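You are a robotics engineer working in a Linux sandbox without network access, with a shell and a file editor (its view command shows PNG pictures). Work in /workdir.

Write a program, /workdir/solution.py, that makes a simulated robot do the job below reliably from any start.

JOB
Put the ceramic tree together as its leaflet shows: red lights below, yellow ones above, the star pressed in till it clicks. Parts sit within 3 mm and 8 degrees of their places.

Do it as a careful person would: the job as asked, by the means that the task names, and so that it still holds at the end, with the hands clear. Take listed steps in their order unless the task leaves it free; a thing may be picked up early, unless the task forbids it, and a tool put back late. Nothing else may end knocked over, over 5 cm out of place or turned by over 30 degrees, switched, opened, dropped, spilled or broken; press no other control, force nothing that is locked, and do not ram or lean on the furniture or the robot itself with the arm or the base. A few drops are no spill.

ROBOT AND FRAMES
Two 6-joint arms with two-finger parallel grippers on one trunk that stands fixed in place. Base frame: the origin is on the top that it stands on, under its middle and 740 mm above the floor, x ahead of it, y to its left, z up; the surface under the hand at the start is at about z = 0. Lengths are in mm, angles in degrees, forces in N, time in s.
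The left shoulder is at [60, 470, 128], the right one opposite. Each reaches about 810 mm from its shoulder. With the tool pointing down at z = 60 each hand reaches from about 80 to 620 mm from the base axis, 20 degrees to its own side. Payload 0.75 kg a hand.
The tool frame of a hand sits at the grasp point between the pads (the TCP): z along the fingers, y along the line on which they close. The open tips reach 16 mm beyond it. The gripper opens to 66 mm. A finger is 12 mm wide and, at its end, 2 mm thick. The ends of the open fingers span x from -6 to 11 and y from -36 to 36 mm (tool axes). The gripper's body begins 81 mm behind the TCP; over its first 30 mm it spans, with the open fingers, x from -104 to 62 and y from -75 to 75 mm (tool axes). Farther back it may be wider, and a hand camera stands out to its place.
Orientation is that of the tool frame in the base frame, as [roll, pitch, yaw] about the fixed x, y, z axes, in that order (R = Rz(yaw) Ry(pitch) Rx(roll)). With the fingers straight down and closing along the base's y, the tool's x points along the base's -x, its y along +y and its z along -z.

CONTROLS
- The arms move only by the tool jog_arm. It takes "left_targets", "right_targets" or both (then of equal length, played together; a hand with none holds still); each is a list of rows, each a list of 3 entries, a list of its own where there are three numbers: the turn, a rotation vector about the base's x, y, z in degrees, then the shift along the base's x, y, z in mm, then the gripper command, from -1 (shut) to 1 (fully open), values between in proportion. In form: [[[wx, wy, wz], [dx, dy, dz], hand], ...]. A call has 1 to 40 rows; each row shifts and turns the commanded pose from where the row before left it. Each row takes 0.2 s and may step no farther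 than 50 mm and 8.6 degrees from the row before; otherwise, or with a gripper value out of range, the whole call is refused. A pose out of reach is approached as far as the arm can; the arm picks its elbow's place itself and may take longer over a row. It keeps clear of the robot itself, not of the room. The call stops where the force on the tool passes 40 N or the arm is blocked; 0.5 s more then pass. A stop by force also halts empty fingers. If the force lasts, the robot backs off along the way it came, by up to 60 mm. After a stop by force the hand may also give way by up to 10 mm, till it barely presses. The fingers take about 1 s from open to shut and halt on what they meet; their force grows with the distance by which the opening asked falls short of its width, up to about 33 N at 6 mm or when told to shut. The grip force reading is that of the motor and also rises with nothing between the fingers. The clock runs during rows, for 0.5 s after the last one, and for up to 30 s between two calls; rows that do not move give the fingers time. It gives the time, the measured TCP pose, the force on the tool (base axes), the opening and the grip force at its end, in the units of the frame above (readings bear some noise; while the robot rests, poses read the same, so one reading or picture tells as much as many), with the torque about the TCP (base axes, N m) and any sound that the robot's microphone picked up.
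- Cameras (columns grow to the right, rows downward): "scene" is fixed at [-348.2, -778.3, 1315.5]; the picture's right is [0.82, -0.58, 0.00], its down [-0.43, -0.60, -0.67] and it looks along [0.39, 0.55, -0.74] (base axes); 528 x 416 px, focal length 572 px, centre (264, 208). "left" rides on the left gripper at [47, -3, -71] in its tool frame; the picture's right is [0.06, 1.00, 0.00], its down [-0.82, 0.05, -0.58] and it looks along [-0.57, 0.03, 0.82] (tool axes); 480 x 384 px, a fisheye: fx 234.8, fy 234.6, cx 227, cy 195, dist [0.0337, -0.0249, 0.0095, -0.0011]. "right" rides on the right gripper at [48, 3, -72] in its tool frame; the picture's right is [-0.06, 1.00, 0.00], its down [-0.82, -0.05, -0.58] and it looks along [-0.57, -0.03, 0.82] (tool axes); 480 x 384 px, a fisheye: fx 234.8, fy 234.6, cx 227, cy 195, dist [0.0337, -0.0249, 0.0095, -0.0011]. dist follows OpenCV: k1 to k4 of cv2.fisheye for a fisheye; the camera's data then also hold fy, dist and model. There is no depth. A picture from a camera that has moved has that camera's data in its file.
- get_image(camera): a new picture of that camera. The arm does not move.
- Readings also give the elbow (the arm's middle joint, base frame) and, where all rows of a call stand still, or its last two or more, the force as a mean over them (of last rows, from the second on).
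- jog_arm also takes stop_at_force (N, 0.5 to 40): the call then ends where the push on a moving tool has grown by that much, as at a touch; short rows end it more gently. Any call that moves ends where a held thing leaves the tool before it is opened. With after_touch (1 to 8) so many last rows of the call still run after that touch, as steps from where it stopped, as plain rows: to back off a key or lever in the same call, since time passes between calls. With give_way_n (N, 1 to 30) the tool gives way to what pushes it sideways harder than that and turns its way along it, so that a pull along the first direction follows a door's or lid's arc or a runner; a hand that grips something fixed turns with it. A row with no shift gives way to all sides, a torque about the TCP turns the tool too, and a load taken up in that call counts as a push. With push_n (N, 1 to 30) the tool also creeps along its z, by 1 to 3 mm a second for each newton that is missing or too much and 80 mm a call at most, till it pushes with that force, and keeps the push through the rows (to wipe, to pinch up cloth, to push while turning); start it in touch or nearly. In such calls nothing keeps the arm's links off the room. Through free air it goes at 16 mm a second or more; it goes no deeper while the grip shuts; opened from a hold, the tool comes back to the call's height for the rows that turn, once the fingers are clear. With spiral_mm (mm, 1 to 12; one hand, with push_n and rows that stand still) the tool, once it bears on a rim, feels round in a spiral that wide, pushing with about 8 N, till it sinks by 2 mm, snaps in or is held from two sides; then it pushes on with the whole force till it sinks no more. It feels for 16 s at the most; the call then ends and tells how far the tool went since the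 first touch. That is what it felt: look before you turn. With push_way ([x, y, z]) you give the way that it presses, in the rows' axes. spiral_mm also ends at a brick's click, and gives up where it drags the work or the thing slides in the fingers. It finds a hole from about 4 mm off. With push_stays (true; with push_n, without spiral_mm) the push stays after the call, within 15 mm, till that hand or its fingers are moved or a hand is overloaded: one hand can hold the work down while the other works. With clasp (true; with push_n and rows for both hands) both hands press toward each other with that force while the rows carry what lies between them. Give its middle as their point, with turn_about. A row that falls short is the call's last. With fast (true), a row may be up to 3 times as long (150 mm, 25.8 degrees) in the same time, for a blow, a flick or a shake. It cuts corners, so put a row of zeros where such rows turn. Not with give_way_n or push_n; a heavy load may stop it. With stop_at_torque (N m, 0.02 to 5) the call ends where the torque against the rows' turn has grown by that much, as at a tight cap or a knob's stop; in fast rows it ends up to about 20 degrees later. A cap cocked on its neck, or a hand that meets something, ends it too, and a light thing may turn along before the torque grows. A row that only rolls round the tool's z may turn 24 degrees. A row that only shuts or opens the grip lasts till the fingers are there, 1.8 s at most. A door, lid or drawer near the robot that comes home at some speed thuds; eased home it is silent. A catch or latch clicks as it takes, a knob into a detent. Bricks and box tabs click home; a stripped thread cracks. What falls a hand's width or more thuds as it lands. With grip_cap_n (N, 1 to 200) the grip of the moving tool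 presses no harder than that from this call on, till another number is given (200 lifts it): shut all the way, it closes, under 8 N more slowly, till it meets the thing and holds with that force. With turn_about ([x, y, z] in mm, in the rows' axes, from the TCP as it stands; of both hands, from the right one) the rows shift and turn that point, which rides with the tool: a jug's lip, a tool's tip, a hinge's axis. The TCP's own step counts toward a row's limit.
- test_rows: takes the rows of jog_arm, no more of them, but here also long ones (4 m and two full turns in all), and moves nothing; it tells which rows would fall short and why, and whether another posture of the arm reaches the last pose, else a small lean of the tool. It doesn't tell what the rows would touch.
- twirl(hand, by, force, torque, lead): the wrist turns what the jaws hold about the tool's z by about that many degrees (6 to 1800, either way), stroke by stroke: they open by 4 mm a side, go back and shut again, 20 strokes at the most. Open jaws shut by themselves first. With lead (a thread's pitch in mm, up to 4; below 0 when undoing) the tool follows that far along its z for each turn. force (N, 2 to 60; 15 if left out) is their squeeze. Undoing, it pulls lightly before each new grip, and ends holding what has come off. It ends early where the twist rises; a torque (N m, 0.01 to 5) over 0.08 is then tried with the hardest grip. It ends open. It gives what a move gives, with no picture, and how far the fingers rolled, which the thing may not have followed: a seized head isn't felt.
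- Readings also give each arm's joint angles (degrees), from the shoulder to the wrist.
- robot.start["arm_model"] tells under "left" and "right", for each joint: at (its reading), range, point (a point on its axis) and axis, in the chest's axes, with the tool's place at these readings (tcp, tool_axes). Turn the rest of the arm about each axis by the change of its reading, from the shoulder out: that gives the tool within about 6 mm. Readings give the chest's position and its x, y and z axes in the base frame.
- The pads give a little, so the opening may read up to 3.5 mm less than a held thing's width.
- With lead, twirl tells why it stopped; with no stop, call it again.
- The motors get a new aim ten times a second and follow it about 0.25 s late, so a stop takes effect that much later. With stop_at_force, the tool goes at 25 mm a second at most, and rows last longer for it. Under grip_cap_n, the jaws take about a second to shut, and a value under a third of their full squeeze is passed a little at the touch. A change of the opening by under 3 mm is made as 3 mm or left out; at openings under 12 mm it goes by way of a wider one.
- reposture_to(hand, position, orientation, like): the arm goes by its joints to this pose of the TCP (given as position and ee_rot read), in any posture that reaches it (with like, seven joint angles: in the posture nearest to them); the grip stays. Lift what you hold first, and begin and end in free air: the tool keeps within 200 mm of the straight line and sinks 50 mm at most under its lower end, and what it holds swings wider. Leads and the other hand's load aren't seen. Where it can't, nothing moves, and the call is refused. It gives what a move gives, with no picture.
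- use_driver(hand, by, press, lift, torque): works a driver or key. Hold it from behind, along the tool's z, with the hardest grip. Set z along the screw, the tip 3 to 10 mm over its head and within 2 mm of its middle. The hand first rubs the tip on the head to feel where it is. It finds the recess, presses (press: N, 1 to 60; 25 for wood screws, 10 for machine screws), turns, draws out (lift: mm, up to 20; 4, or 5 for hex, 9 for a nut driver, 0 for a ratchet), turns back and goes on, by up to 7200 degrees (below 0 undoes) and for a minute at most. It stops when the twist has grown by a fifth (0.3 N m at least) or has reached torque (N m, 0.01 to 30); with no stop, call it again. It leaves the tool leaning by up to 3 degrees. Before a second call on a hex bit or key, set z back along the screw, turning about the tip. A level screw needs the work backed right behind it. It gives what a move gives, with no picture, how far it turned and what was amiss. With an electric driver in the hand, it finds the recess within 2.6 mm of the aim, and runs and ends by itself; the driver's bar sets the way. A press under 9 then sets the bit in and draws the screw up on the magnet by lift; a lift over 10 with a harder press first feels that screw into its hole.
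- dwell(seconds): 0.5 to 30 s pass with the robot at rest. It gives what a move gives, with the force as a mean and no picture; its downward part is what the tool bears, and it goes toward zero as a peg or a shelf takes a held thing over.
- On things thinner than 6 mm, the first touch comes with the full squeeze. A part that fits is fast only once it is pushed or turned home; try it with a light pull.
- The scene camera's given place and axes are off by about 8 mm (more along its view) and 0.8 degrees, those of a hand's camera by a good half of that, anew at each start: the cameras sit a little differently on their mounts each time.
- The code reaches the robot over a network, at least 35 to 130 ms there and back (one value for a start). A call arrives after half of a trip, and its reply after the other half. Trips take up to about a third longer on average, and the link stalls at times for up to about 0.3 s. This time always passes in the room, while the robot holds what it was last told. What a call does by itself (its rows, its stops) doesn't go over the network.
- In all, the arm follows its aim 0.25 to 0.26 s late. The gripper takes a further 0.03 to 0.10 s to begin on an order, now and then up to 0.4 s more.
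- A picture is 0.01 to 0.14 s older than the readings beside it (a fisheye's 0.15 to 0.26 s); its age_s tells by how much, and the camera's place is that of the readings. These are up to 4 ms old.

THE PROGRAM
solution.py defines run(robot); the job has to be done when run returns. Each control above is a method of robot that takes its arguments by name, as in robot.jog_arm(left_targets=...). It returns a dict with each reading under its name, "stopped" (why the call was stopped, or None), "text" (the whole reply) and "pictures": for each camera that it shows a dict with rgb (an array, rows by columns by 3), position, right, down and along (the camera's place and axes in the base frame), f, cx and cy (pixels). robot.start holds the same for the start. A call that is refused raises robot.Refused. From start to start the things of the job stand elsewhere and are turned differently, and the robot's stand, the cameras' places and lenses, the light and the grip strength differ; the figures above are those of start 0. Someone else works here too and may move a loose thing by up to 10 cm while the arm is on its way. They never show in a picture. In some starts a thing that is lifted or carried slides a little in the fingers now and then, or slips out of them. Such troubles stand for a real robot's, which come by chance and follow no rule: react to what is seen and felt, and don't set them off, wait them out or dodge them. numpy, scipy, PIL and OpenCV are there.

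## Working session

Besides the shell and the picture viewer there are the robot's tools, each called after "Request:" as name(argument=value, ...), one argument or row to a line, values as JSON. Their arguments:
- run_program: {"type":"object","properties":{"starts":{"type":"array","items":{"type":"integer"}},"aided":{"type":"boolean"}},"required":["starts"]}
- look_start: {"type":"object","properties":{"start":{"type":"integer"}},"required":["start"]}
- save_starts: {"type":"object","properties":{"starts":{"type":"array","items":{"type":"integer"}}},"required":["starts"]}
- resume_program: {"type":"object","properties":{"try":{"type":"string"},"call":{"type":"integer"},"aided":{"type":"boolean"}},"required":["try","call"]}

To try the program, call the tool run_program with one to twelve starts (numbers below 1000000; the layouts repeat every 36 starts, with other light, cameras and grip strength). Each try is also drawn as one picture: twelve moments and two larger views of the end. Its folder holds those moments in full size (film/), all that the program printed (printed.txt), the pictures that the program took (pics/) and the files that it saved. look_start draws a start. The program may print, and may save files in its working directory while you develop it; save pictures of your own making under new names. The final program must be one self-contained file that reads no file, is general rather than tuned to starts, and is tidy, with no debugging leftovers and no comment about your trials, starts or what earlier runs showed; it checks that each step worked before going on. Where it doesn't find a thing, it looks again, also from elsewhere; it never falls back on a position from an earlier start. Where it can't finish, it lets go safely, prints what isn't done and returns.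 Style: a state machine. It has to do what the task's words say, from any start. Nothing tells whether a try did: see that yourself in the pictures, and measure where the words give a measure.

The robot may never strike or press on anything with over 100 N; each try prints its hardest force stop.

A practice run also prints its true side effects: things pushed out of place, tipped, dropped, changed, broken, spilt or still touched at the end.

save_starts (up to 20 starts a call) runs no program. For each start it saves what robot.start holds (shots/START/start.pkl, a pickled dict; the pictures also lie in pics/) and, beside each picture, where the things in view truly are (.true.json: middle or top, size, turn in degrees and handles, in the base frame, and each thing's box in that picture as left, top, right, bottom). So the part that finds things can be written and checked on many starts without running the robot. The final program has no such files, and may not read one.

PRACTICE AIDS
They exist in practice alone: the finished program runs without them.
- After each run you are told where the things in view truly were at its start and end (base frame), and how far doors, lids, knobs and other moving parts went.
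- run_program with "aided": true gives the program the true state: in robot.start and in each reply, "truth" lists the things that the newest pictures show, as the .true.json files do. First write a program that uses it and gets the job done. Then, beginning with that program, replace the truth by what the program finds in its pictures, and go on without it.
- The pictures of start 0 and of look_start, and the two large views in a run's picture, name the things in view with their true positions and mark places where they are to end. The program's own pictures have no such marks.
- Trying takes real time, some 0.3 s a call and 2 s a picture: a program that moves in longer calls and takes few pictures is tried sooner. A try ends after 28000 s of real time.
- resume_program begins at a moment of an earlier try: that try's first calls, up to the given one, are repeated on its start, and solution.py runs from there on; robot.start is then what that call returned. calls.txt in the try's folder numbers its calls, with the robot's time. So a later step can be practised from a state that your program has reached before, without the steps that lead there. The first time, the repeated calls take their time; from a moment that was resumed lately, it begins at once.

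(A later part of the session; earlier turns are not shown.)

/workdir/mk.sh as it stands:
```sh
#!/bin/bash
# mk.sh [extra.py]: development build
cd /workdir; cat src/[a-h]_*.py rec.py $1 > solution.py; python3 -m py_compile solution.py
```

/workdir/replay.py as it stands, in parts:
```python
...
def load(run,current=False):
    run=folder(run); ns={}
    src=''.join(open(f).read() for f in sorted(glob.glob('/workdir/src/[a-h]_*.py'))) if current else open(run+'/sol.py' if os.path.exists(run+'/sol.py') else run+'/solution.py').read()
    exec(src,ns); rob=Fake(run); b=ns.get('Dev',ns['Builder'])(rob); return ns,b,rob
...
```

```bash
cd /workdir && cat src/f_room.py src/g_planner.py
```

```text
# -------------------------------------------------------------------------------------- room

class Part:
    """A part of the tree, and what is known about it."""

    def __init__(self, shape, pose, seen_from=0.0):
        self.shape, self.pose, self.seen_from = shape, pose, seen_from
        self.in_hand = None  # its pose in the tool's frame while it is held
        self.askew = False  # whether that pose has been lost track of
        self.squared = False  # whether its pose tells which way its tenon faces
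        self.mounted = shape is BASE
        self.inspections, self.failures, self.set_downs = 0, 0, 0

    @property
    def middle(self):
        return carry(self.pose, self.shape.middle)

    @property
    def lies(self):
        return isinstance(self.shape, Peg) and lean(self.pose) > 45

    @property
    def top_side(self):
        return (np.eye(4) if self.lies else self.pose)[:3, 2]

    @property
    def toppled(self):
        return isinstance(self.shape, Scalloped) and lean(self.pose) > 90


def cell_of(points):
    """Row and column of the cell under each point."""
    index = np.clip((points[..., :2] - CELLS[0, 0]) / CELL + 0.5, 0, np.array(CELLS.shape[:2]) - 1).astype(int)
    return index[..., 0], index[..., 1]


def footprint(points):
    corners = np.stack(cell_of(points)[::-1], -1).astype(np.int32)
    return cv2.fillConvexPoly(np.zeros(CELLS.shape[:2], np.uint8), cv2.convexHull(corners), 1) > 0


class Room:
    """The parts, and the heights of everything else around them."""

    TIMBER_HEIGHT, CLUTTER_HEIGHT, LEAFLET_SLOPE, LEAFLET_HEIGHT = 18, 55, 2.0, 280
    NEAREST_LEAFLET, NEAREST_WALL = 470, 625

    def __init__(self):
        self.parts = []
        self.bare, self.timber = np.zeros((2,) + CELLS.shape[:2], bool)
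        self.false_places = []
        self.wall = self.NEAREST_WALL

    @property
    def sill(self):
        """Two corners of a box round the window sill, which juts out from the left wall."""
        return np.array([(-500, self.wall - 66, 225), (290, 1000, 340)])

    def part(self, shape):
        return next((part for part in self.parts if part.shape is shape), None)

    def loose(self, shape):
        return [part for part in self.parts if part.shape is shape and not part.mounted and part.in_hand is None]

    def ceramics(self, but):
        return [part for part in self.parts if isinstance(part.shape, Scalloped) and part.shape is not but]

    def discard(self, part):
        """Forget a part that was seen wrongly, and take no blob there for one again."""
        if part in self.parts:
            self.parts.remove(part)
            self.false_places.append((part.shape, part.middle))

    def merge(self, part):
        """Forget the other sightings of this loose peg, which has just been measured."""
        ground = footprint(carry(part.pose, part.shape.hull))
        for other in self.loose(RED) + self.loose(YELLOW) + self.loose(STAR):
            if other is not part and (ground & footprint(carry(other.pose, other.shape.hull))).any():
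                self.parts.remove(other)

    def ground_of(self, part):
        """The cells under the part and around it."""
        return grow(footprint(carry(part.pose, part.shape.hull)), 5)

    def note(self, view):
        self.note_table(view)
        behind = np.zeros(view.lens.size, bool)
        for part in self.parts:
            if part.in_hand is None and (part.mounted or isinstance(part.shape, Scalloped)):
                behind |= view.silhouette(part.shape, part.pose)
        for shape in (RED, YELLOW, STAR):
            self.note_pegs(view, shape, grow(behind, 4))

    def note_table(self, view):
        near = length(CELLS - view.camera[:2, 3]) < 1.3 * view.camera[2, 3]
        _, table, timber = from_above(view, 0, grow(view.colour("table"), -1), view.colour("timber"))
        self.bare &= ~grow(grow(near & timber, -5), 4)
        self.bare |= near & grow(grow(table, -2), 2)
        self.timber |= near & timber

    def note_pegs(self, view, shape, behind):
        """Add the pegs of this shape that the view shows, and drop those whose place it shows empty."""
        unseen, eye = self.loose(shape), view.camera[:3, 3]
        for blob, place in peg_blobs(view, shape):
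            doubted = any(other is shape and length(place - at) < 20 for other, at in self.false_places)
            if doubted or behind[blob].mean() > 0.6 or place[1] < -330 or place[0] < -75:
                continue
            distance = length(place - eye)
            asides = {part: length(np.cross(part.middle - eye, unit(place - eye))) for part in self.loose(shape)}
            part = min(asides, key=asides.get, default=None)
            if part is None or asides[part] > 8 + 0.03 * max(distance, part.seen_from):
                part = Part(shape, None, np.inf)
                self.parts.append(part)
            if distance < 0.8 * part.seen_from:
                part.pose, part.seen_from = resting_guesses(view, shape, blob, place)[0], distance
            unseen = [other for other in unseen if other is not part]
        coloured = view.colour(shape.colour)
        for part in unseen:
            around = grow(view.silhouette(shape, part.pose), 4)
            in_sight = view.shows(view.project(part.middle[None])).all() and not (around & (view.mask | behind)).any()
            if in_sight and length(part.middle - eye) < 330 and coloured[around].mean() < 0.03:
                self.parts.remove(part)

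    def heights(self, without=None):
        """For every cell, the height of what stands on it."""
        x, y = np.moveaxis(CELLS, -1, 0)
        standing = [part for part in self.parts if part.in_hand is None]
        free = self.bare.copy()
        for part in standing:
            free |= self.ground_of(part)
        free = grow(grow(free, 3), -3)
        heights = np.where(free, 0, np.where(grow(self.timber, 3), self.TIMBER_HEIGHT, self.CLUTTER_HEIGHT))
        leaflet_foot = median_filter(np.where(free, x, self.NEAREST_LEAFLET).max(0), 21)
        heights = np.maximum(heights, np.minimum(self.LEAFLET_SLOPE * (x - leaflet_foot), self.LEAFLET_HEIGHT))
        heights[(y > self.wall) | (np.hypot(np.maximum(x, 0), y) < 30 + np.clip(-x, 0, 25))] = 1000
        for shoulder in SHOULDERS.values():
            heights[length(CELLS - shoulder[:2]) < 50] = 160
        for part in standing:
            for piece in part.shape.pieces if part is not without else []:
                corners = carry(part.pose, piece)
                heights = np.maximum(heights, footprint(corners) * corners[:, 2].max())
        return heights.astype(np.float32)


# ---------------------------------------------------------------------------------- planning

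HOVER, FLATTEST_HAND = 45.0, 55.0
HAND_OUTLINE = np.array([(2, 30, -12), (-5, 45, -47), (47, 0, -82), (0, 60, -92), (-100, 8, -110)])
SHOULDER_ZONE = ((134, 96), (75, 130))  # radii and heights of upright cylinders


def hand_points(opening):
    """Points on the outside of the hand, in the tool's frame."""
    fingers = [(x, side * (opening / 2 + thickness), 16 - back) for back in (0, 6, 13, 22, 34, 50, 72)
               for side in (-1, 1) for thickness in (0, 2 + 0.43 * back)
               for x in np.linspace(-1 - 0.36 * back, 9 + 0.2 * back, 3)]
    body = [(x, y, z) for z, count in ((-81, 7), (-111, 3))
            for x in np.linspace(-104, 62, count) for y in np.linspace(-75, 75, count)]
    cameras = [(x, y, z) for x, z in ((30, -60), (68, -60), (-120, -110), (-120, -150)) for y in (-22, 0, 22)]
    return np.array(fingers + body + cameras)


def shoulder_gap(side, tools):
    """For each tool pose, how far the hand stays outside the zone that the robot keeps free round its shoulder."""
    points = carry(tools, np.r_[HAND_OUTLINE, HAND_OUTLINE * [1, -1, 1]])
    distance = length(points[..., :2] - SHOULDERS[side][:2])
    return np.min([np.maximum(distance - radius, points[..., 2] - height) for radius, height in SHOULDER_ZONE], (0, -1))


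def loaded_hand_points(arm):
    points = hand_points(arm.opening)
    return points if arm.load is None else np.r_[points, carry(arm.load.in_hand, arm.load.shape.hull)]


def swaying(arm, tools):
    """A cost for each tool pose in which a held tier leans, since it may swing in the fingers then."""
    return 12 * (1 - (tools @ arm.load.in_hand)[:, 2, 2]) if arm.holds_tier else np.zeros(len(tools))


def loftiness(arm, tools):
    """A cost for each tool pose in which a held tier hangs high, since ceramics are best carried low."""
    return np.clip((tools @ arm.load.in_hand)[:, 2, 3] / 25 - 2, 0, 5) if arm.holds_tier else np.zeros(len(tools))


def holds_of(part):
    """The tool's poses, in the part's frame, for taking it as it rests, and how awkward each one is."""
    grip = part.shape.grip
    if part.lies:
        foot = shift(*carry(part.pose, (0, 0, grip.lying))[:2], 1.5) @ turn(2, heading(part.pose[:, 2]))
        yaws, tilts = (0, 180), (-40, -30, -15, 0, 15, 30, 40, 50)
    else:
        foot = part.pose @ shift(z=grip.standing)
        yaws, tilts = np.arange(0, 360, grip.step), (-70, -77, -84, -91) if part.toppled else (-25, -12, 0, 12, 20, 30, 40)
    holds, costs = [], []
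    for tilt in tilts:
        height = 5 * abs(np.sin(np.radians(tilt))) + 3.5 * np.cos(np.radians(tilt))
        holds += [inverse(part.pose) @ foot @ shift(z=height) @ hand_down(yaw, tilt) @ shift(*-PADS) for yaw in yaws]
        costs += [(tilt / (70 if part.toppled else 30 if tilt > 0 else 20)) ** 2 / 2] * len(yaws)
    return np.array(holds), np.array(costs)


def on_rim(shape, holds):
    """For each hold, the pose in which the part is let go, in the frame of its rest.

    A tier that is held from its side is stood on its rim, to keep the hand off the table; it settles from there.
    """
    back = -np.moveaxis(holds[..., :3, 2], -1, 0)
    excess = np.maximum(np.degrees(np.arccos(back[2].clip(-1, 1))) - FLATTEST_HAND, 0) * isinstance(shape, Scalloped)
    pivot = turn(2, heading(back)) @ shift(6 - shape.radius)
    return pivot @ turn(1, -excess) @ inverse(pivot)


class Way(NamedTuple):
    cost: float
    risk: float
    corners: np.ndarray
    path: np.ndarray


class Planner:
    """Chooses an arm's poses and ways by how near they come to its limits and to the things around.

    It shuns poses like the `tried` ones, in which something has gone wrong.
    """

    MARGINS = ((0, 0), (2, 4), (5, 12), (9, 22))  # in cells sideways and in mm upward
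    MARGIN_COSTS = np.array([10.0, 1.2, 0.3, 0.06])
    AROUND_LINKS = np.array([(0, 0, -42), (45, 0, 0), (-45, 0, 0), (0, 45, 0), (0, -45, 0)])
    RELAY_COST, WORST_COST = 6.0, 45.0

    def __init__(self, room, tried, without=None):
        self.tried, heights = tried, room.heights(without)
        free, base, self.sill = heights == 0, room.part(BASE), room.sill
        if base:
            self.axis = base.pose[:2, 3]
            free &= length(CELLS - self.axis) > LARGE.radius + 20
        self.clearance = CELL * cv2.distanceTransform(free.astype(np.uint8), cv2.DIST_L2, 5)
        self.maps = np.dstack([cv2.dilate(heights + np.float32(rise) * (heights > 0), disc(cells))
                               for cells, rise in self.MARGINS])

    def crowding(self, arm, joints, points, sag=0.0):
        """A cost for each set of joint angles, from the arm's links and from these points of its tool."""
        elbow, wrist, tools = links(arm.side, joints)
        centres = np.concatenate([carry(elbow, [(-ELBOW_OFFSET, 0, 0), (0, 0, 0)]),
                                  between(elbow[:, :3, 3], wrist[:, :3, 3], 5)[1:].swapaxes(0, 1)], 1)
        points = np.concatenate([carry(arm.tool_at(joints), np.r_[points, self.AROUND_LINKS - [0, 0, 150]]),
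                                 (centres[:, :, None] + self.AROUND_LINKS).reshape(len(joints), -1, 3)], 1)
        touching = self.maps[cell_of(points)] > points[..., 2:] - sag
        touching[..., 0] |= ((points > self.sill[0]) & (points < self.sill[1])).all(-1)
        return (np.sqrt(touching.sum(1)) @ self.MARGIN_COSTS
                + 12 * np.square(np.clip(1 - shoulder_gap(arm.side, tools) / 10, 0, 2)))

    def cost(self, arm, tools, points, sag=0.0):
        joints = arm.joints_for(tools)
        costs = strain(joints)
        possible = np.isfinite(costs)
        if possible.any():
            costs[possible] += self.crowding(arm, joints[possible], points, sag)
            for tool in self.tried:
                gaps = twist(inverse(tool) @ tools[possible])
                costs[possible] += 3 * np.exp(-np.square(gaps / (70, 70, 70, 40, 40, 40)).sum(-1))
        return costs

    def visit(self, arm, shape, tools):
        """A cost for going down to each of these poses with the fingers just open around the shape."""
        points = hand_points(shape.grip.width + shape.grip.spare)
        return self.cost(arm, tools, points) + strain(arm.joints_for(shift(z=HOVER) @ tools))

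    def pick(self, arm, part):
        """The arm's possible holds on the part, with their costs."""
        holds, costs = holds_of(part)
        costs = costs + self.visit(arm, part.shape, part.pose @ holds)
        return holds[np.isfinite(costs)], costs[np.isfinite(costs)]

    def place(self, arm, shape, poses, holds):
        """A cost for every pose (rows) and every hold (columns); a hand that points upward is shunned."""
        tools = poses[:, None] @ holds
        return self.visit(arm, shape, tools) + 4 * np.square(np.maximum(tools[..., 2, 2] + 0.6, 0))

    def mounting(self, arm, shape, seats, holds):
        """As `place`, for seats on the tree.

        A peg is aimed best where the camera has the socket well in view and looks down on it at a slant:
        neither along the peg nor from over the tree's top.
        """
        costs = self.place(arm, shape, seats, holds)
        if isinstance(shape, Peg):
            cameras, radial = holds @ arm.mount, seats[:, None, :2, 3] - self.axis
            eyes, steepness = cameras[:, :3, 3], unit(cameras[:, :3, 3])[:, 2]
            in_view = (steepness > 0.3) & (unit(carry(inverse(cameras), [(0, 0, -25)]))[:, 0, 2] > 0.84)
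            inward = -((carry(seats, eyes) - seats[:, None, :3, 3])[..., :2] * radial).sum(-1) / (length(radial) + 5)
            costs += np.where(in_view, 6 * (1 - steepness) ** 2 + 3 * (steepness > END_ON), np.inf)
            return costs + 8 * np.clip((inward - 12) / 30, 0, 1)
        return np.where(-holds[:, 2, 2] > np.cos(np.radians(FLATTEST_HAND)), costs, np.inf)

    def direct(self, arm, part, seats, holds, costs):
        """The cost and the hold of the cheapest way for this arm to bring the part to one of its seats."""
        totals = costs + self.mounting(arm, part.shape, seats, holds).min(0)
        return totals.min(), holds[totals.argmin()]

    def free_spots(self, shape, arms):
        """Spots on the bare table with room for the shape, and within easy reach of the arms."""
        awkward = np.max([np.abs(length(CELLS - SHOULDERS[arm.side][:2]) - 420) for arm in arms], 0)
        merit = np.minimum(self.clearance - shape.radius, 45) - np.maximum(awkward - 100, 0) / 3
        merit[(self.clearance < shape.radius + 6) | (CELLS[..., 0] < 110)] = -np.inf
        for _ in range(14):
            if merit.max() > -np.inf:
                spot = CELLS[np.unravel_index(merit.argmax(), merit.shape)]
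                merit[length(CELLS - spot) < 35] = -np.inf
                yield spot

    def relay(self, giver, taker, part, seats, holds, costs):
        """The cost, the giver's hold and the resting pose of the cheapest way with a stop on the table."""
        shape = part.shape
        rest = shape.lying if part.lies else np.eye(4)
        rest = shift(*-carry(rest, shape.middle)[:2]) @ rest
        later_holds, later_costs = holds_of(Part(shape, rest))
        later_costs = later_costs + self.mounting(taker, shape, seats, later_holds).min(0)
        rests = np.array([shift(*spot) @ turn(2, yaw) @ rest
                          for spot in self.free_spots(shape, (giver, taker)) for yaw in range(0, 360, 20)])
        if not len(rests):
            return np.inf, None, None
        now, later = np.argsort(costs)[:8], np.argsort(later_costs)[:16]
        giving = costs[now] + self.place(giver, shape, rests, on_rim(shape, holds[now]) @ holds[now])
        taking = later_costs[later] + self.place(taker, shape, rests, later_holds[later])
        room = self.clearance[cell_of(carry(rests, [shape.middle])[:, 0])] - shape.radius
        totals = giving.min(1) + taking.min(1) + 12 / room
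        best = totals.argmin()
        return totals[best], holds[now][giving[best].argmin()], rests[best]

    def viewpoint(self, arm, points, distance, earlier=(), facing=(0, 0, 1)):
        """The tool's pose for a slanting look at points that face this way, unlike the earlier poses."""
        middle = points.mean(0)
        bearing, slant, aside, tilt = (grid.ravel() for grid in np.meshgrid(
            np.arange(0, 360, 20), (22, 35, 48, 58), (-60, -30, 0, 30, 60), (-12, 0, 15, 30)))
        eyes = middle + distance * (turn(2, bearing) @ turn(1, -slant))[:, :3, 2]
        tools = hand_down(bearing + aside, tilt)
        tools[:, :3, 3] = eyes - tools[:, :3, :3] @ arm.mount[:3, 3]
        off_axis = np.degrees(np.arccos(((tools @ arm.mount)[:, :3, 2] * (middle - eyes) / distance).sum(1).clip(-1, 1)))
        sight = middle + (eyes - middle)[:, None] * np.linspace(0.15, 0.8, 12)[:, None]
        hidden = 1 - arm.would_see(tools, points)
        costs = (self.cost(arm, tools, loaded_hand_points(arm), sag=15) + swaying(arm, tools) + loftiness(arm, tools)
                 + 6 * hidden + 10 * (hidden > 0.6) + 0.3 * ((slant - 35) / 13) ** 2 + 0.4 * (off_axis / 30) ** 2
                 + 3 * (self.maps[..., 1][cell_of(sight)] > sight[..., 2])[:, 2:].any(1)
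                 + 20 * np.maximum(0.45 - unit(eyes - middle) @ facing, 0)
                 + np.abs(arm.joints_for(tools) - arm.joints).max(1) / 150)
        for tool in earlier:
            costs += 4 * np.exp(-(length(eyes - carry(tool, arm.mount[:3, 3])) / (0.6 * distance)) ** 2)
        if costs.min() > 14 and distance < 450:
            return self.viewpoint(arm, points, distance + 50, earlier, facing)
        return tools[costs.argmin()]

    def way(self, arm, tool):
        """Joint angles, one set for each row, to this pose: up as far as needed, across, and down.

        Where each such way comes near to something, its upper corners are varied till one is clear.
        """
        start, points = arm.tool, loaded_hand_points(arm)

        def judged(corners):
            corners = np.clip(corners, JOINT_MIN, JOINT_MAX)
            corners[0], corners[1:-1] = arm.joints, np.clip(corners[1:-1], JOINT_MIN + 6, JOINT_MAX - 6)
            path = paced(arm.side, corners)
            dense = between(np.r_[[arm.joints], path[:-1]], path, 3)[1:].reshape(-1, 6)
            risk = self.crowding(arm, dense, points, sag=12).sum() + 0.05 * swaying(arm, arm.tool_at(dense)).sum()
            return Way(risk + 0.25 * len(path), risk, corners, path)

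        def arch(rise):
            level = min(start[2, 3], tool[2, 3]) + rise
            up, down = (arm.joints_for(np.array([shift(z=share * max(level - pose[2, 3], 0)) @ pose
                                                 for share in (0, 0.5, 1)])) for pose in (start, tool))
            return np.r_[up, [(up[-1] + down[-1]) / 2], down[::-1]]

        best = min((judged(arch(rise)) for rise in (0, 25, 50, 80, 120, 170, 230)), key=lambda way: way.cost)
        dice = np.random.default_rng(0)
        for trial in range(300):
            if best.risk < 6:
                break
            change = dice.normal(0, (8, 8, 10, 18, 15, 20)) * dice.uniform(0.2, 1.3)
            bump = np.maximum(1 - np.abs(np.arange(7) - 2 - trial % 3) / 2, 0)
            best = min(best, judged(best.corners + bump[:, None] * change), key=lambda way: way.cost)
        NOTES.extend([f'[risk {best.risk:.0f}]'] * int(best.risk > 12))
        return best.path
```

```bash
cd /workdir && sed -n 1,330p src/h_job.py
```

```text
# --------------------------------------------------------------------------------------- job

class Step:
    """One place of the tree: which shape goes there, on which carrier, and where in the carrier's frame."""

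    def __init__(self, shape, carrier, socket=None):
        self.shape, self.carrier, self.socket = shape, carrier, socket
        self.seat = shift(z=carrier.platform) if socket is None else shift(*socket) @ shift(z=-STEM_LENGTH)
        self.part, self.troubles, self.misses = None, 0, 0
        self.tried = []  # the tool's poses in which the step has run into trouble


def leaflet_steps():
    return [Step(LARGE, BASE), *(Step(RED, LARGE, socket) for socket in LARGE.sockets),
            Step(MEDIUM, LARGE), *(Step(YELLOW, MEDIUM, socket) for socket in MEDIUM.sockets),
            Step(SMALL, MEDIUM), Step(STAR, SMALL, SMALL.sockets[0])]


class Plan(NamedTuple):
    cost: float
    arm: Arm
    part: Part
    hold: np.ndarray
    direct: bool


class Builder:
    """The state machine. Every state is a method that returns the next state."""

    PARKING = {"left": (300, 500, 310), "right": (300, -500, 310)}
    SURVEY = {"right": [(300, -120, 280, 135, 5), (280, -130, 290, 0, 8), (370, -130, 290, 0, 30), (300, -40, 270, 65, 22)],
              "left": [(280, 170, 290, 0, 8), (370, 170, 290, 0, 30), (310, 130, 280, -125, 10),
                       (340, 330, 280, -165, 0), (280, 470, 290, 0, 8), (370, 470, 290, 0, 30)]}
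    ALLOWANCES = (0.65, 0.65, 0.65, -0.4, 1.7)  # how far short of a socket a peg is aimed, try by try
    MOST_TROUBLES = 14

    def __init__(self, robot):
        self.robot, self.calibration, self.room = robot, Calibration(), Room()
        self.arms = {side: Arm(robot, side, self.calibration) for side in SHOULDERS}
        self.steps = leaflet_steps()
        self.arm, self.step, self.plan, self.first_view = self.arms["left"], self.steps[0], None, None
        self.surveyed, self.reviewed, self.clicked = False, True, False

    def run(self):
        state = self.survey
        while state:
            try:
                state = state()
            except TROUBLES as trouble:
                print(f"{self.step.shape.name}: {trouble}")
                state = self.recover

    # ----- states

    def survey(self):
        """Look over the table with both hands, calibrate them, and note the parts and the clutter."""
        views = []
        for self.arm in self.arms.values():
            self.arm.bend_elbow()
        for side, other in (("left", "right"), ("right", "left")):
            self.park(self.arms[other])
            self.arm, own = self.arms[side], []
            for x, y, z, yaw, tilt in self.SURVEY[side]:
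                self.travel(shift(x, y, z) @ hand_down(yaw, tilt))
                own.append(self.arm.look())
            self.arm.adjust_camera(own)
            views += own
        for shape, pose in calibrate(self.calibration, views).items():
            self.room.parts.append(Part(shape, pose))
            self.room.wall = max(self.room.wall, pose[1, 3] + shape.radius + 50)
        for view in views:
            self.room.note(view)
        self.surveyed = True
        return self.choose

    def choose(self):
        """Take up the first open step, and choose the part and the arm for it."""
        step = next((step for step in self.steps if step.part is None), None)
        if self.step.troubles > self.MOST_TROUBLES:
            return self.finish
        if step is None and not self.clicked:
            self.step = self.steps[-1]
            return self.press
        if not self.reviewed and (step is None or step.socket is None):
            return self.review
        if step is None:
            return self.finish
        self.step = step
        if self.carrier is None or not self.room.loose(step.shape):
            return self.search
        if not self.carrier.squared:
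            self.use(self.arms["left"])
            self.locate(self.carrier)
        plans = [plan for plan in map(self.plan_for, self.in_the_way()) if plan.arm]
        self.plan = min(plans or map(self.plan_for, self.room.loose(step.shape)), key=lambda plan: plan.cost)
        if self.plan.arm is None:
            self.use(self.arms["left" if self.plan.part.middle[1] > -100 else "right"])
            self.locate(self.plan.part)
            raise Trouble("no hand can bring it to its place")
        return self.inspect

    def search(self):
        """Look round the table from near by, till the missing part turns up."""
        shape = self.step.carrier if self.carrier is None else self.step.shape
        places = [np.array([x, y, 15.0]) for x in (0, 150, 310, 470) for y in range(-220, 700 if x else 300, 170)]
        self.room.false_places.clear()
        self.step.troubles += 1
        while places and self.step.troubles <= self.MOST_TROUBLES:
            places.sort(key=lambda place: -length(place - self.arm.tool[:3, 3]))
            place = places.pop()
            self.use(self.arms["left" if place[1] > -100 else "right"])
            self.travel(self.planner().viewpoint(self.arm, place[None], 240 + 20 * (self.step.troubles % 5)))
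            view = self.look()
            fit = isinstance(shape, Scalloped) and self.find_loose(view, shape)
            if fit:
                self.room.parts.append(Part(shape, fit.pose))
            if fit or self.room.loose(shape):
                return self.choose
        self.step.troubles += 4
        raise Trouble(f"found no {shape.name}")

    def inspect(self):
        """Measure the chosen part from near by, and plan anew with what was seen."""
        arm, part = self.use(self.plan.arm), self.plan.part
        try:
            self.first_view = self.locate(part)
        except Gone:
            return self.choose
        if self.seated(part):
            return self.check
        part.inspections += 1
        self.plan = self.plan_for(part)
        return self.grasp if self.plan.arm is arm else self.choose

    def grasp(self):
        arm, part, grip = self.arm, self.plan.part, self.plan.part.shape.grip
        up = -(part.pose @ self.plan.hold)[:3, 2] if part.toppled else part.top_side
        self.travel(shift(*HOVER * up) @ part.pose @ self.plan.hold)
        if not self.confirm(part, [self.first_view, self.look()]):
            raise Trouble(f"the {part.shape.name} is not where it was")
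        tool = part.pose @ self.plan.hold
        arm.set_opening(grip.width + grip.spare)
        arm.approach(shift(*28 * up) @ tool, PADS, (5,), across=1.5)
        arm.approach(shift(*4 * up) @ tool, PADS, (8, 4), across=1.0)
        if arm.lower(tool, PADS, stride=5, firmness=5) > 3:
            raise Trouble("the fingers met something on the way down")
        arm.set_opening(0)
        if not -4 < arm.opening - grip.width < 2.5:
            raise Trouble(f"the fingers closed to {arm.opening:.0f} mm")
        in_hand = inverse(arm.tool) @ part.pose
        part.in_hand = shift(y=-carry(in_hand, part.shape.middle)[1]) @ in_hand
        arm.load = part
        self.room.bare |= self.room.ground_of(part)
        arm.rise(HOVER)
        self.look(fit_new_load)
        return self.deliver

    def deliver(self):
        """Decide whether the held part goes to the tree or to a stop on the table."""
        if self.arm.load.askew or not self.plan_for(self.arm.load).direct:
            return self.set_down
        return self.stack if self.step.socket is None else self.insert

    def set_down(self):
        arm, part = self.arm, self.arm.load
        planner, held = self.planner(), (inverse(part.in_hand)[None], np.zeros(1))
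        _, _, rest = min((planner.relay(arm, taker, part, self.seats_for(part), *held) for taker in self.arms.values()),
                         key=lambda option: option[0])
        if rest is None:
            raise Trouble("there is no room to set it down")
        release = rest @ on_rim(part.shape, inverse(part.in_hand))
        self.travel(shift(z=HOVER) @ release @ inverse(part.in_hand))
        self.look()
        tool, foot = release @ inverse(part.in_hand), part.in_hand[:3, 3]
        arm.approach(shift(z=5) @ tool, foot, (8, 4), across=2)
        arm.lower(shift(z=-8) @ tool, foot, stride=2, firmness=2.5)
        self.let_go()
        part.pose, part.seen_from, part.squared = rest, 0.0, False
        part.set_downs += 1
        if part.set_downs > 2:
            raise Trouble("it has been set down again")
        return self.choose

    def stack(self):
        """Lower the held tier on to its carrier's tenon; the small tier does not show which way it fits."""
        arm, part = self.arm, self.arm.load
        self.locate(self.carrier)
        for _ in range(1 if part.shape.square else 2):
            seat = self.best_seat()
            self.travel(shift(z=HOVER) @ seat @ inverse(part.in_hand))
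            self.look()
            tool, foot = seat @ inverse(part.in_hand), part.in_hand[:3, 3]
            arm.approach(shift(z=TENON_HEIGHT + 3) @ tool, foot, (9, 5, 2), across=0.6)
            above = arm.lower(shift(z=-6) @ tool, foot, stride=4, firmness=4) - 6
            if 3.5 < above < TENON_HEIGHT - 3:  # it is on the tenon, and rubs on it
                above = arm.lower(shift(z=-6) @ tool, foot, stride=4, firmness=7) - 6
            NOTES.append(f'[above {above:.1f}]')
            if -5 < above < TENON_HEIGHT / 2:
                self.let_go()
                return self.check
            arm.rise(HOVER - above)
            if not part.shape.square:
                part.in_hand = part.in_hand @ turn(2, 45)
        raise Trouble(f"it came to rest {above:.0f} mm above its seat")

    def insert(self):
        """Put the held peg's stem into its socket; watch that it sinks in and that the tier does not tip under it.

        Where the stem comes down on the rim, the height of that touch tells how far from the camera it really is.
        """
        arm, part, carrier, step = self.arm, self.arm.load, self.carrier, self.step
        on_carrier = self.hover_over_socket()
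        tool, tip = carrier.pose @ on_carrier @ shift(z=STEM_LENGTH) @ inverse(part.in_hand), part.in_hand[:3, 3]
        mouth = carry(tool, tip)
        sight = unit(mouth - carry(tool, arm.mount[:3, 3]))
        allowance = self.ALLOWANCES[step.misses % len(self.ALLOWANCES)]
        tool = shift(*-allowance * unit(sight[:2]) - part.shape.range_error * sight[:2]) @ tool
        arm.approach(shift(z=3.7) @ tool, tip, (8, 5.5, 3, 1.3), across=0.45)
        for depth in (1.7, 4.0, 6.4):
            arm.lower(shift(z=-depth) @ tool, tip, stride=8, firmness=6)
            view = self.look(fit_load if part.shape is STAR else None)
            moved = socket_shift(view, carrier.shape, carrier.pose, step.socket)
            NOTES.append(f'[in {(mouth - carry(arm.tool, part.in_hand[:3, 3]))[2]:.1f} {moved if moved is None else moved[2].round(1)}]')
            if moved is not None:
                sunk = (mouth + moved - carry(arm.tool, part.in_hand[:3, 3]))[2]
                if sunk > 0.75 * depth - 1.4 and -moved[2] < 1.2 + 0.25 * depth:
                    continue
                farther = 0.8 * np.clip(-sunk - 0.5, -1, 3) / -sight[2]
                part.in_hand = shift(*farther * unit(tip - arm.mount[:3, 3])) @ part.in_hand
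                NOTES.append(f'[farther {farther:.1f}]')
            step.misses += 1
            arm.ease_up(depth + 5.5)
            raise Trouble("the stem missed the socket")
        NOTES.append(f'[slope {length(sight[:2]) / -sight[2]:.1f} range {(mouth - carry(tool, tip))[:2] @ unit(sight[:2]):.1f} seen {(mouth + moved - carry(arm.tool, part.in_hand[:3, 3]))[:2] @ unit(sight[:2]):.1f}]')
        self.let_go()
        return self.check

    def check(self):
        """See that the part stays in its seat."""
        part, view = self.plan.part, self.look()
        if isinstance(part.shape, Peg):
            part.pose, self.reviewed = self.nearest_seat(part.pose), False
            NOTES.append(f'[share {colour_share(view, part.shape, part.pose):.2f}]')
            if self.missing([part], view):
                self.room.parts.remove(part)
                raise Trouble("it has not stayed in its socket")
        else:
            if not self.confirm(part, [view]):
                self.locate(part)
            NOTES.append(f'[gap {twist(inverse(self.nearest_seat(part.pose)) @ part.pose).round(1)}]')
            if not self.seated(part):
                raise Trouble("it is not in its seat")
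        self.step.part, part.mounted, part.squared = part, True, True
        return self.choose

    def press(self):
        """Press the star home, with a fingertip on each side of its top, till it clicks."""
        star, planner = self.step.part, self.planner(without=self.step.part)
        tilts = np.tile((0, 12, 25), 2)
        holds = shift(z=STAR_SHOULDER) @ hand_down(np.repeat((90, 270), 3), tilts) @ shift(*-FINGERTIPS)
        costs = {arm: planner.cost(arm, star.pose @ holds, hand_points(20)) + (tilts / 15) ** 2 + (arm is not self.arm)
                 + strain(arm.joints_for(shift(z=25) @ star.pose @ holds)) for arm in self.arms.values()}
        arm = self.use(min(costs, key=lambda arm: costs[arm].min()))
        hold, self.reviewed = holds[costs[arm].argmin()], False
        if self.missing([star], self.locate(self.carrier)):
            self.step.troubles += 1
            return self.review
        self.travel(shift(z=35) @ star.pose @ hold)
        fit = refit([self.look()], STAR, star.pose)
        NOTES.append(f'[star fit {fit and (fit.pose - star.pose)[:3, 3].round(1)} cost {costs[arm].min():.1f}]')
        tool, clicks = (fit.pose if fit else star.pose) @ hold, arm.clicks
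        arm.set_opening(20)
        try:
            arm.approach(shift(z=18) @ tool, FINGERTIPS, (5,), across=1.2)
            arm.approach(shift(z=4) @ tool, FINGERTIPS, (5, 2), across=0.8)
            for depth in np.arange(-1, 18, 1.5):
                if arm.clicks == clicks:
                    arm.step_to(carry(tool, FINGERTIPS) - (0, 0, depth), FINGERTIPS, trust=0)
                    NOTES.append(f'{depth}:{(carry(arm.tool, FINGERTIPS) - carry(tool, FINGERTIPS))[2]:.1f}/{self.robot.log[-1][2][arm.side + "_wrist_force"][2]:.0f}')
        finally:
            self.clicked = arm.clicks > clicks
        if not self.clicked:
            raise Trouble("it has not clicked")
        arm.rise(40)
        arm.set_opening(Arm.FULL_OPENING)
        return self.choose

    def review(self):
        """Look the tree over, and take up again any step whose peg is gone."""
        done = [step for step in self.steps if step.part]
        self.use(self.arms["left"])
        view = self.locate([step.part for step in done if step.socket is None][-1])
        missing = self.missing([step.part for step in done if step.socket is not None], view)
        for step in done:
            if step.part in missing:
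                print(f"a {step.shape.name} is missing from the tree")
                self.room.parts.remove(step.part)
                step.part, step.troubles = None, step.troubles + 3
                self.clicked &= step.shape is not STAR
        self.reviewed = True
        return self.choose

    def recover(self):
        """Get the hand clear, find out whether it still holds its part, and go on from there."""
        arm, part, after = self.arm, self.plan and self.plan.part, self.choose
        self.step.troubles += 1
        self.step.tried.append(arm.tool)
        if part:
            part.failures += 1
        if arm.load and arm.opening < arm.load.shape.grip.width - 5:
            after = self.lose_load()
        try:
            if arm.load is None and arm.grip == -1:
                arm.set_opening(arm.opening + 10)
            arm.rise(np.clip(300 - arm.tool[2, 3], 0, 30))
            if arm.load is None:
                arm.set_opening(Arm.FULL_OPENING)
        except TROUBLES as trouble:
            print(f"while backing off: {trouble}")
        if self.step.troubles > self.MOST_TROUBLES:
            return self.give_up
        if not self.surveyed:
            return self.survey
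        return self.deliver if arm.load else after

    def give_up(self):
        """Leave a held part on the table, or else on whatever is under the hand."""
        arm = self.arm
```

```bash
cd /workdir && sed -n 331,600p src/h_job.py
```

```text
        for way_out in (self.set_down, self.lower_load):
            try:
                if arm.load:
                    way_out()
            except TROUBLES as trouble:
                print(f"while letting go: {trouble}")
        return self.finish

    def finish(self):
        try:
            self.arm.set_opening(Arm.FULL_OPENING)
            self.arm.load = None
            self.park(self.arm)
        except TROUBLES as trouble:
            print(f"while clearing the hand: {trouble}")
        undone = [f"{step.shape.name} not in place" for step in self.steps if step.part is None]
        if not self.clicked:
            undone.append("star not pressed in")
        print(f"Not done: {', '.join(undone)}." if undone else "The tree is put together.")

    # ----- planning

    @property
    def carrier(self):
        return self.room.part(self.step.carrier)

    def planner(self, without=None):
        return Planner(self.room, self.step.tried, without)

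    def in_the_way(self):
        """The loose parts that the large tier, once it is on the base, would cover or hem in against a shoulder."""
        def caught(part):
            gap = length((carry(part.pose, part.shape.hull) - self.carrier.pose[:3, 3])[:, :2]).min() - LARGE.radius
            return gap < (25 if min(length((part.middle - at)[:2]) for at in SHOULDERS.values()) < 190 else 8)

        others = [part for part in self.room.parts if part.shape not in (BASE, LARGE) and part.failures < 4]
        return list(filter(caught, others)) if self.step.shape is LARGE else []

    def seats(self):
        """The poses that the step's part may have on the tree."""
        turns = np.arange(0, 360, 15 if self.step.shape in (RED, YELLOW) else 90)
        return self.carrier.pose @ self.step.seat @ turn(2, turns)

    def seats_for(self, part):
        """The step's seats; for a part whose turn has not come, poses above them."""
        return self.seats() if part.shape is self.step.shape else shift(z=120) @ self.seats()

    def nearest_seat(self, pose):
        return min(self.seats(), key=lambda seat: abs(wrap(heading(seat[:, 0]) - heading(pose[:, 0]))))

    def seated(self, part):
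        gap = twist(inverse(self.nearest_seat(part.pose)) @ part.pose)
        return part.shape is self.step.shape and length(gap[:3]) < 6 and length(gap[3:]) < 8

    def best_seat(self):
        arm, seats, hold = self.arm, self.seats(), inverse(self.arm.load.in_hand)
        costs = self.planner().mounting(arm, arm.load.shape, seats, hold[None])[:, 0]
        if costs.min() > Planner.WORST_COST:
            raise Trouble("its place is out of reach")
        return seats[np.argmin(costs + np.abs(arm.joints_for(seats @ hold) - arm.joints).max(1) / 200)]

    def plan_for(self, part):
        """The cheapest way to bring the part to the tree or, if its turn has not come, out of the way."""
        planner, seats = self.planner(without=part), self.seats_for(part)
        if part.in_hand is None:
            picks = {arm: planner.pick(arm, part) for arm in self.arms.values()}
            picks = {arm: pick for arm, pick in picks.items() if len(pick[0])}
        else:
            picks = {self.arm: (inverse(part.in_hand)[None], np.zeros(1))}
        plans = [Plan(planner.WORST_COST, None, part, None, False)]
        for arm, pick in picks.items() if part.shape is self.step.shape else ():
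            cost, hold = planner.direct(arm, part, seats, *pick)
            plans.append(Plan(cost, arm, part, hold, True))
        relay_cost = planner.RELAY_COST * (1 + part.set_downs)
        if min(plan.cost for plan in plans) > relay_cost + 1:
            for arm, pick in picks.items():
                for taker in self.arms.values():
                    cost, hold, _ = planner.relay(arm, taker, part, seats, *pick)
                    plans.append(Plan(cost + relay_cost, arm, part, hold, False))
        change_of_hands = 0.3 * part.inspections
        plan = min(plans, key=lambda plan: plan.cost + change_of_hands * (plan.arm is not self.arm))
        return plan._replace(cost=plan.cost + part.failures if plan.arm else np.inf)

    # ----- moving

    def use(self, arm):
        """Go on with this arm, once the other is out of its way."""
        if arm is not self.arm:
            self.park(self.arm)
        self.arm = arm
        return arm

    def park(self, arm):
        self.arm = arm
        self.travel(shift(*self.PARKING[arm.side]) @ hand_down(0, 8))

    def travel(self, tool):
        self.arm.follow(self.planner().way(self.arm, tool))

    def hover_over_socket(self):
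        """Bring the held peg close over its socket and measure the tier there; return the seat on that tier."""
        arm, part, carrier = self.arm, self.arm.load, self.carrier
        seat = self.best_seat()
        on_carrier = inverse(carrier.pose) @ seat
        self.travel(shift(z=STEM_LENGTH + HOVER) @ seat @ inverse(part.in_hand))
        if not self.confirm(carrier, [self.look()]):
            self.locate(carrier)
            self.travel(shift(z=STEM_LENGTH + HOVER) @ carrier.pose @ on_carrier @ inverse(part.in_hand))
        tool = carrier.pose @ on_carrier @ inverse(part.in_hand)
        arm.approach(shift(z=STEM_LENGTH + 14) @ tool, part.in_hand[:3, 3], (4,), across=1.5)
        if not self.confirm(carrier, [self.look()]):
            raise Trouble(f"cannot make out the {carrier.shape.name} under it")
        return on_carrier

    def lower_load(self):
        part = self.arm.load
        table = carry(self.arm.tool @ part.in_hand, part.shape.hull)[:, 2].min()
        self.arm.lower(shift(z=-table - 5) @ self.arm.tool, PADS, stride=6, firmness=3)
        self.let_go()

    def let_go(self):
        arm, part = self.arm, self.arm.load
        part.pose, part.in_hand, part.askew, arm.load = arm.tool @ part.in_hand, None, False, None
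        arm.set_opening(part.shape.grip.width + part.shape.grip.spare)
        arm.rise(HOVER)
        arm.set_opening(Arm.FULL_OPENING)

    def lose_load(self):
        """Reckon where the part that has slipped out may have landed; return the state that looks for it."""
        part = self.arm.load
        print(f"the {part.shape.name} has slipped out of the fingers")
        part.pose, part.in_hand, part.askew, self.arm.load = self.arm.tool @ part.in_hand, None, False, None
        seat = self.nearest_seat(part.pose)
        off_seat = length((part.pose - seat)[:2, 3])
        if isinstance(part.shape, Scalloped):
            part.pose, part.squared = upright(part.pose, seat[2, 3] if off_seat < 50 else 0), False
            return self.inspect
        if off_seat < 8 and part.shape is self.step.shape:
            return self.check
        self.room.parts.remove(part)
        return self.choose

    # ----- looking

    def look(self, measure_load=fit_load):
        """Take a picture; measure the load in it, and note what it shows of the table."""
        view, load = self.arm.look(), self.arm.load
        if load and self.arm.opening < load.shape.grip.width - 5:
            raise Trouble("the hand is empty")
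        if load and measure_load and not load.askew:
            before, in_hand = load.in_hand, measure_load(view, load.shape, load.in_hand)
            load.askew = in_hand is None
            if load.askew:
                raise Trouble("cannot tell how it lies in the fingers")
            load.in_hand = in_hand
            if length(twist(inverse(before) @ in_hand)[3:]) > 7:
                raise Trouble("it has swung in the fingers")
            view.develop()
        self.room.note(view)
        return view

    def move(self, part, pose):
        """Take note of a part's new pose; the whole tree goes with a mounted part."""
        change = pose @ inverse(part.pose)
        for other in self.room.parts:
            if other is part or part.mounted and other.mounted:
                other.pose = change @ other.pose
        part.seen_from = 0.0
        if isinstance(part.shape, Peg):
            self.room.merge(part)

    def confirm(self, part, views):
        """Measure the part anew; tell whether it is still about where it was."""
        fit = refit(views, part.shape, part.pose) if part in self.room.parts else None
        if fit:
            self.move(part, fit.pose)
        return fit is not None

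    def find_loose(self, view, shape):
        """Fit of the base or of a tier anywhere in the view, or None."""
        fit = find_scalloped(view, shape)
        fit = fit and refit([view], shape, upright(fit.pose, 0))
        if fit or shape is BASE:
            return fit
        others = self.room.ceramics(but=shape)
        return find_leaning(view, shape, others) or find_toppled(view, shape, others)

    def locate(self, part):
        """Look at the part, from new sides if need be, till its pose is certain; return that view."""
        shape, earlier = part.shape, []
        distance = 275 if self.arm.holds_tier else 150 + shape.radius
        while len(earlier) < 5 and part in self.room.parts:
            points = carry(part.pose, np.concatenate(shape.pieces[:2])[::4])
            farther = 1 + 0.15 * len(earlier)
            earlier.append(self.planner().viewpoint(self.arm, points, farther * distance, earlier, part.top_side))
            self.travel(earlier[-1])
            view = self.look()
            fit = refit([view], shape, part.pose)
            if fit is None:
                loose_tier = isinstance(shape, Scalloped) and not part.mounted
                fit = self.find_loose(view, shape) if loose_tier else find_again(view, shape, part.pose)
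                part.squared &= fit is None or (part.mounted and shape is not BASE)
            if fit and part in self.room.parts:
                square = fit.pose if part.squared or isinstance(shape, Peg) else squared_up(fit)
                self.move(part, fit.pose if square is None else square)
                if square is not None:
                    part.squared = True
                    return view
        if part.mounted:
            raise Trouble(f"cannot make out the {shape.name}")
        self.room.discard(part)
        raise Gone(f"the {shape.name} is no longer where it was")

    def missing(self, pegs, view):
        """The pegs that show in their sockets neither in this view nor in three more, each from another side."""
        missing, earlier = [], []
        while True:
            unseen = [peg for peg in pegs if colour_share(view, peg.shape, peg.pose) < 0.5]
            earlier = earlier if unseen[:1] == pegs[:1] else []
            if len(earlier) == 3:
                missing.append(unseen.pop(0))
                earlier = []
            pegs = unseen
            if not pegs:
                return missing
            points = carry(pegs[0].pose, pegs[0].shape.pieces[0][::8])
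            earlier.append(self.planner().viewpoint(self.arm, points, 190, earlier))
            self.travel(earlier[-1])
            view = self.look()


def run(robot):
    Builder(robot).run()
```

```bash
cd /workdir && ls runs/036_start134 && cat runs/036_start134/printed.txt | cut -c1-600 | head -30 && python3 - <<'E'
import pickle,numpy as np
st,log=pickle.load(open('runs/036_start134/rec.pkl','rb'))
last={}
for i,(n,k,r) in enumerate(log):
    if n=='get_image' and r.get('truth'):
        for t in r['truth']:
            if 'tier' in t['name'] or 'base' in t['name']:
                c=np.array(t['centre'])
                if t['name'] not in last or np.linalg.norm(c-last[t['name']])>3:
                    print(i,t['name'],c,t['tilt'])
                    last[t['name']]=c
E
```

```text
calls.txt
film
film.png
pics
printed.txt
rec.pkl
solution.py
trace.txt
views.pkl
large tier: it has swung in the fingers
yellow light: the stem missed the socket
The tree is put together.
2 tree base [346.  71.  26.] 0
2 large tree tier [266. 359.  33.] 0
2 medium tree tier [ 440. -146.   31.] 0
2 small tree tier [459. 268.  30.] 0
41 large tree tier [264. 360.  75.] 0
43 large tree tier [263. 222.  70.] 3
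46 large tree tier [248. 218.  87.] 23
48 large tree tier [346.  71. 113.] 1
63 large tree tier [347.  71.  69.] 0
236 medium tree tier [ 439. -146.   68.] 1
239 medium tree tier [191. -25.  90.] 14
241 medium tree tier [345.  72. 166.] 1
256 medium tree tier [346.  70. 117.] 0
433 medium tree tier [343.  74. 121.] 11
437 medium tree tier [345.  72. 117.] 0
478 small tree tier [457. 269.  72.] 0
480 small tree tier [316. 211. 201.] 0
482 small tree tier [344.  71. 211.] 2
498 small tree tier [344.  73. 162.] 0
```

```bash
cd /workdir && cat rec.py && cat sm.sh && awk 'length>120{print FILENAME": "FNR": "length}' src/*.py
```

```text
# ---- development only
import pickle, time, traceback, sys
class Rec:
    def __init__(s, robot):
        s.robot, s.start, s.Refused, s.log = robot, robot.start, robot.Refused, []
    def __getattr__(s, name):
        def call(**kw):
            try: r = getattr(s.robot, name)(**kw)
            except s.robot.Refused as e:
                s.log.append((name, kw, str(e))); raise
            r2 = dict(r)
            if r.get('pictures'):
                r2['pictures'] = {k: dict(p, rgb=cv2.imencode('.png', np.asarray(p['rgb']))[1]) for k, p in r['pictures'].items()}
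            if r.get('heard'): NOTES.append(f"<{len(s.log) + 1} {r['heard']}>")
            s.log.append((name, kw, r2)); return r
        return call
def traced(builder, rec):
    for name in STATES:
        def wrap_(f, name=name):
            def g():
                t = time.process_time(); r = None
                try:
                    r = f(); return r
                except Trouble as e:
                    NOTES.append(f'!! {str(e)[:70]}'); raise
                finally:
                    arm = builder.arm
                    TRACE.append(f'{len(rec.log):4d} {name:9s} {builder.step.shape.name:12s} {arm.side} cpu {time.process_time()-t:.1f} cost {builder.plan.cost if builder.plan else 0:.1f} at {np.round(arm.tool[:3,3])} ' + ' '.join(NOTES)); NOTES.clear()
            return g
        if hasattr(builder, name): setattr(builder, name, wrap_(getattr(builder, name)))
    old = builder.look
    def look(*a, **k):
        load = builder.arm.load; before = load and load.in_hand
        arm = builder.arm; by = sys._getframe(1).f_code.co_name
        try: return old(*a, **k)
        finally:
            VIEWS.append(dict(call=len(rec.log), by=by, side=arm.side, joints=arm.joints, opening=arm.opening, load=load and load.shape.name, before=before,
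                          in_hand=load and load.in_hand, step=builder.steps.index(builder.step), parts=[(p.shape.name, p.pose.copy(), p.mounted) for p in builder.room.parts if p.in_hand is None]))
    builder.look = look
STATES = 'survey choose search inspect grasp deliver set_down stack insert press check recover finish review give_up'.split()
TRACE, NOTES, VIEWS = [], [], []
def run(robot):
    rec = Rec(robot); b = globals().get('Dev', Builder)(rec); traced(b, rec)
    try: b.run()
    except Exception: traceback.print_exc(); print(traceback.format_exc()[-1500:])
    finally:
        pickle.dump((rec.start, rec.log), open('rec.pkl', 'wb')); open('trace.txt', 'w').write('\n'.join(TRACE) + '\n')
        pickle.dump(dict(views=VIEWS, errors=b.calibration.errors, arms={s: (a.mount, a.white_balance) for s, a in b.arms.items()},
                         room=(b.room.bare, b.room.timber)), open('views.pkl', 'wb'))
#!/bin/bash
# sm.sh runs: troubles, risks and odd insertions
for r in "$@"; do echo "== $r"; grep -E '!!|landed|risk|<[0-9]+ thud|search|set_down' runs/$r/trace.txt | sed -E 's/cpu [0-9.]* //; s/ +/ /g; s/\[gap \[[-0. ]*\]\]//; s/ light//; s/ tier//; s/\. / /g; s/\.\]/]/g; s/the (left|right) arm stopped: stopped in //' | cut -c1-170; grep -o 'slope [0-9.]* range [-0-9.]* seen [-0-9.]*' runs/$r/trace.txt | awk '{printf "%s:%s/%s ",$2,$4,$6}'; echo; done
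src/c_vision.py: 178: 124
src/d_finding.py: 181: 124
src/d_finding.py: 258: 124
src/d_finding.py: 263: 124
src/g_planner.py: 51: 123
src/g_planner.py: 197: 121
src/h_job.py: 33: 124
src/h_job.py: 225: 137
src/h_job.py: 236: 217
src/h_job.py: 281: 167
```

```bash
cd /workdir && ./mk.sh && wc -l solution.py
```

```text
2086 solution.py
```

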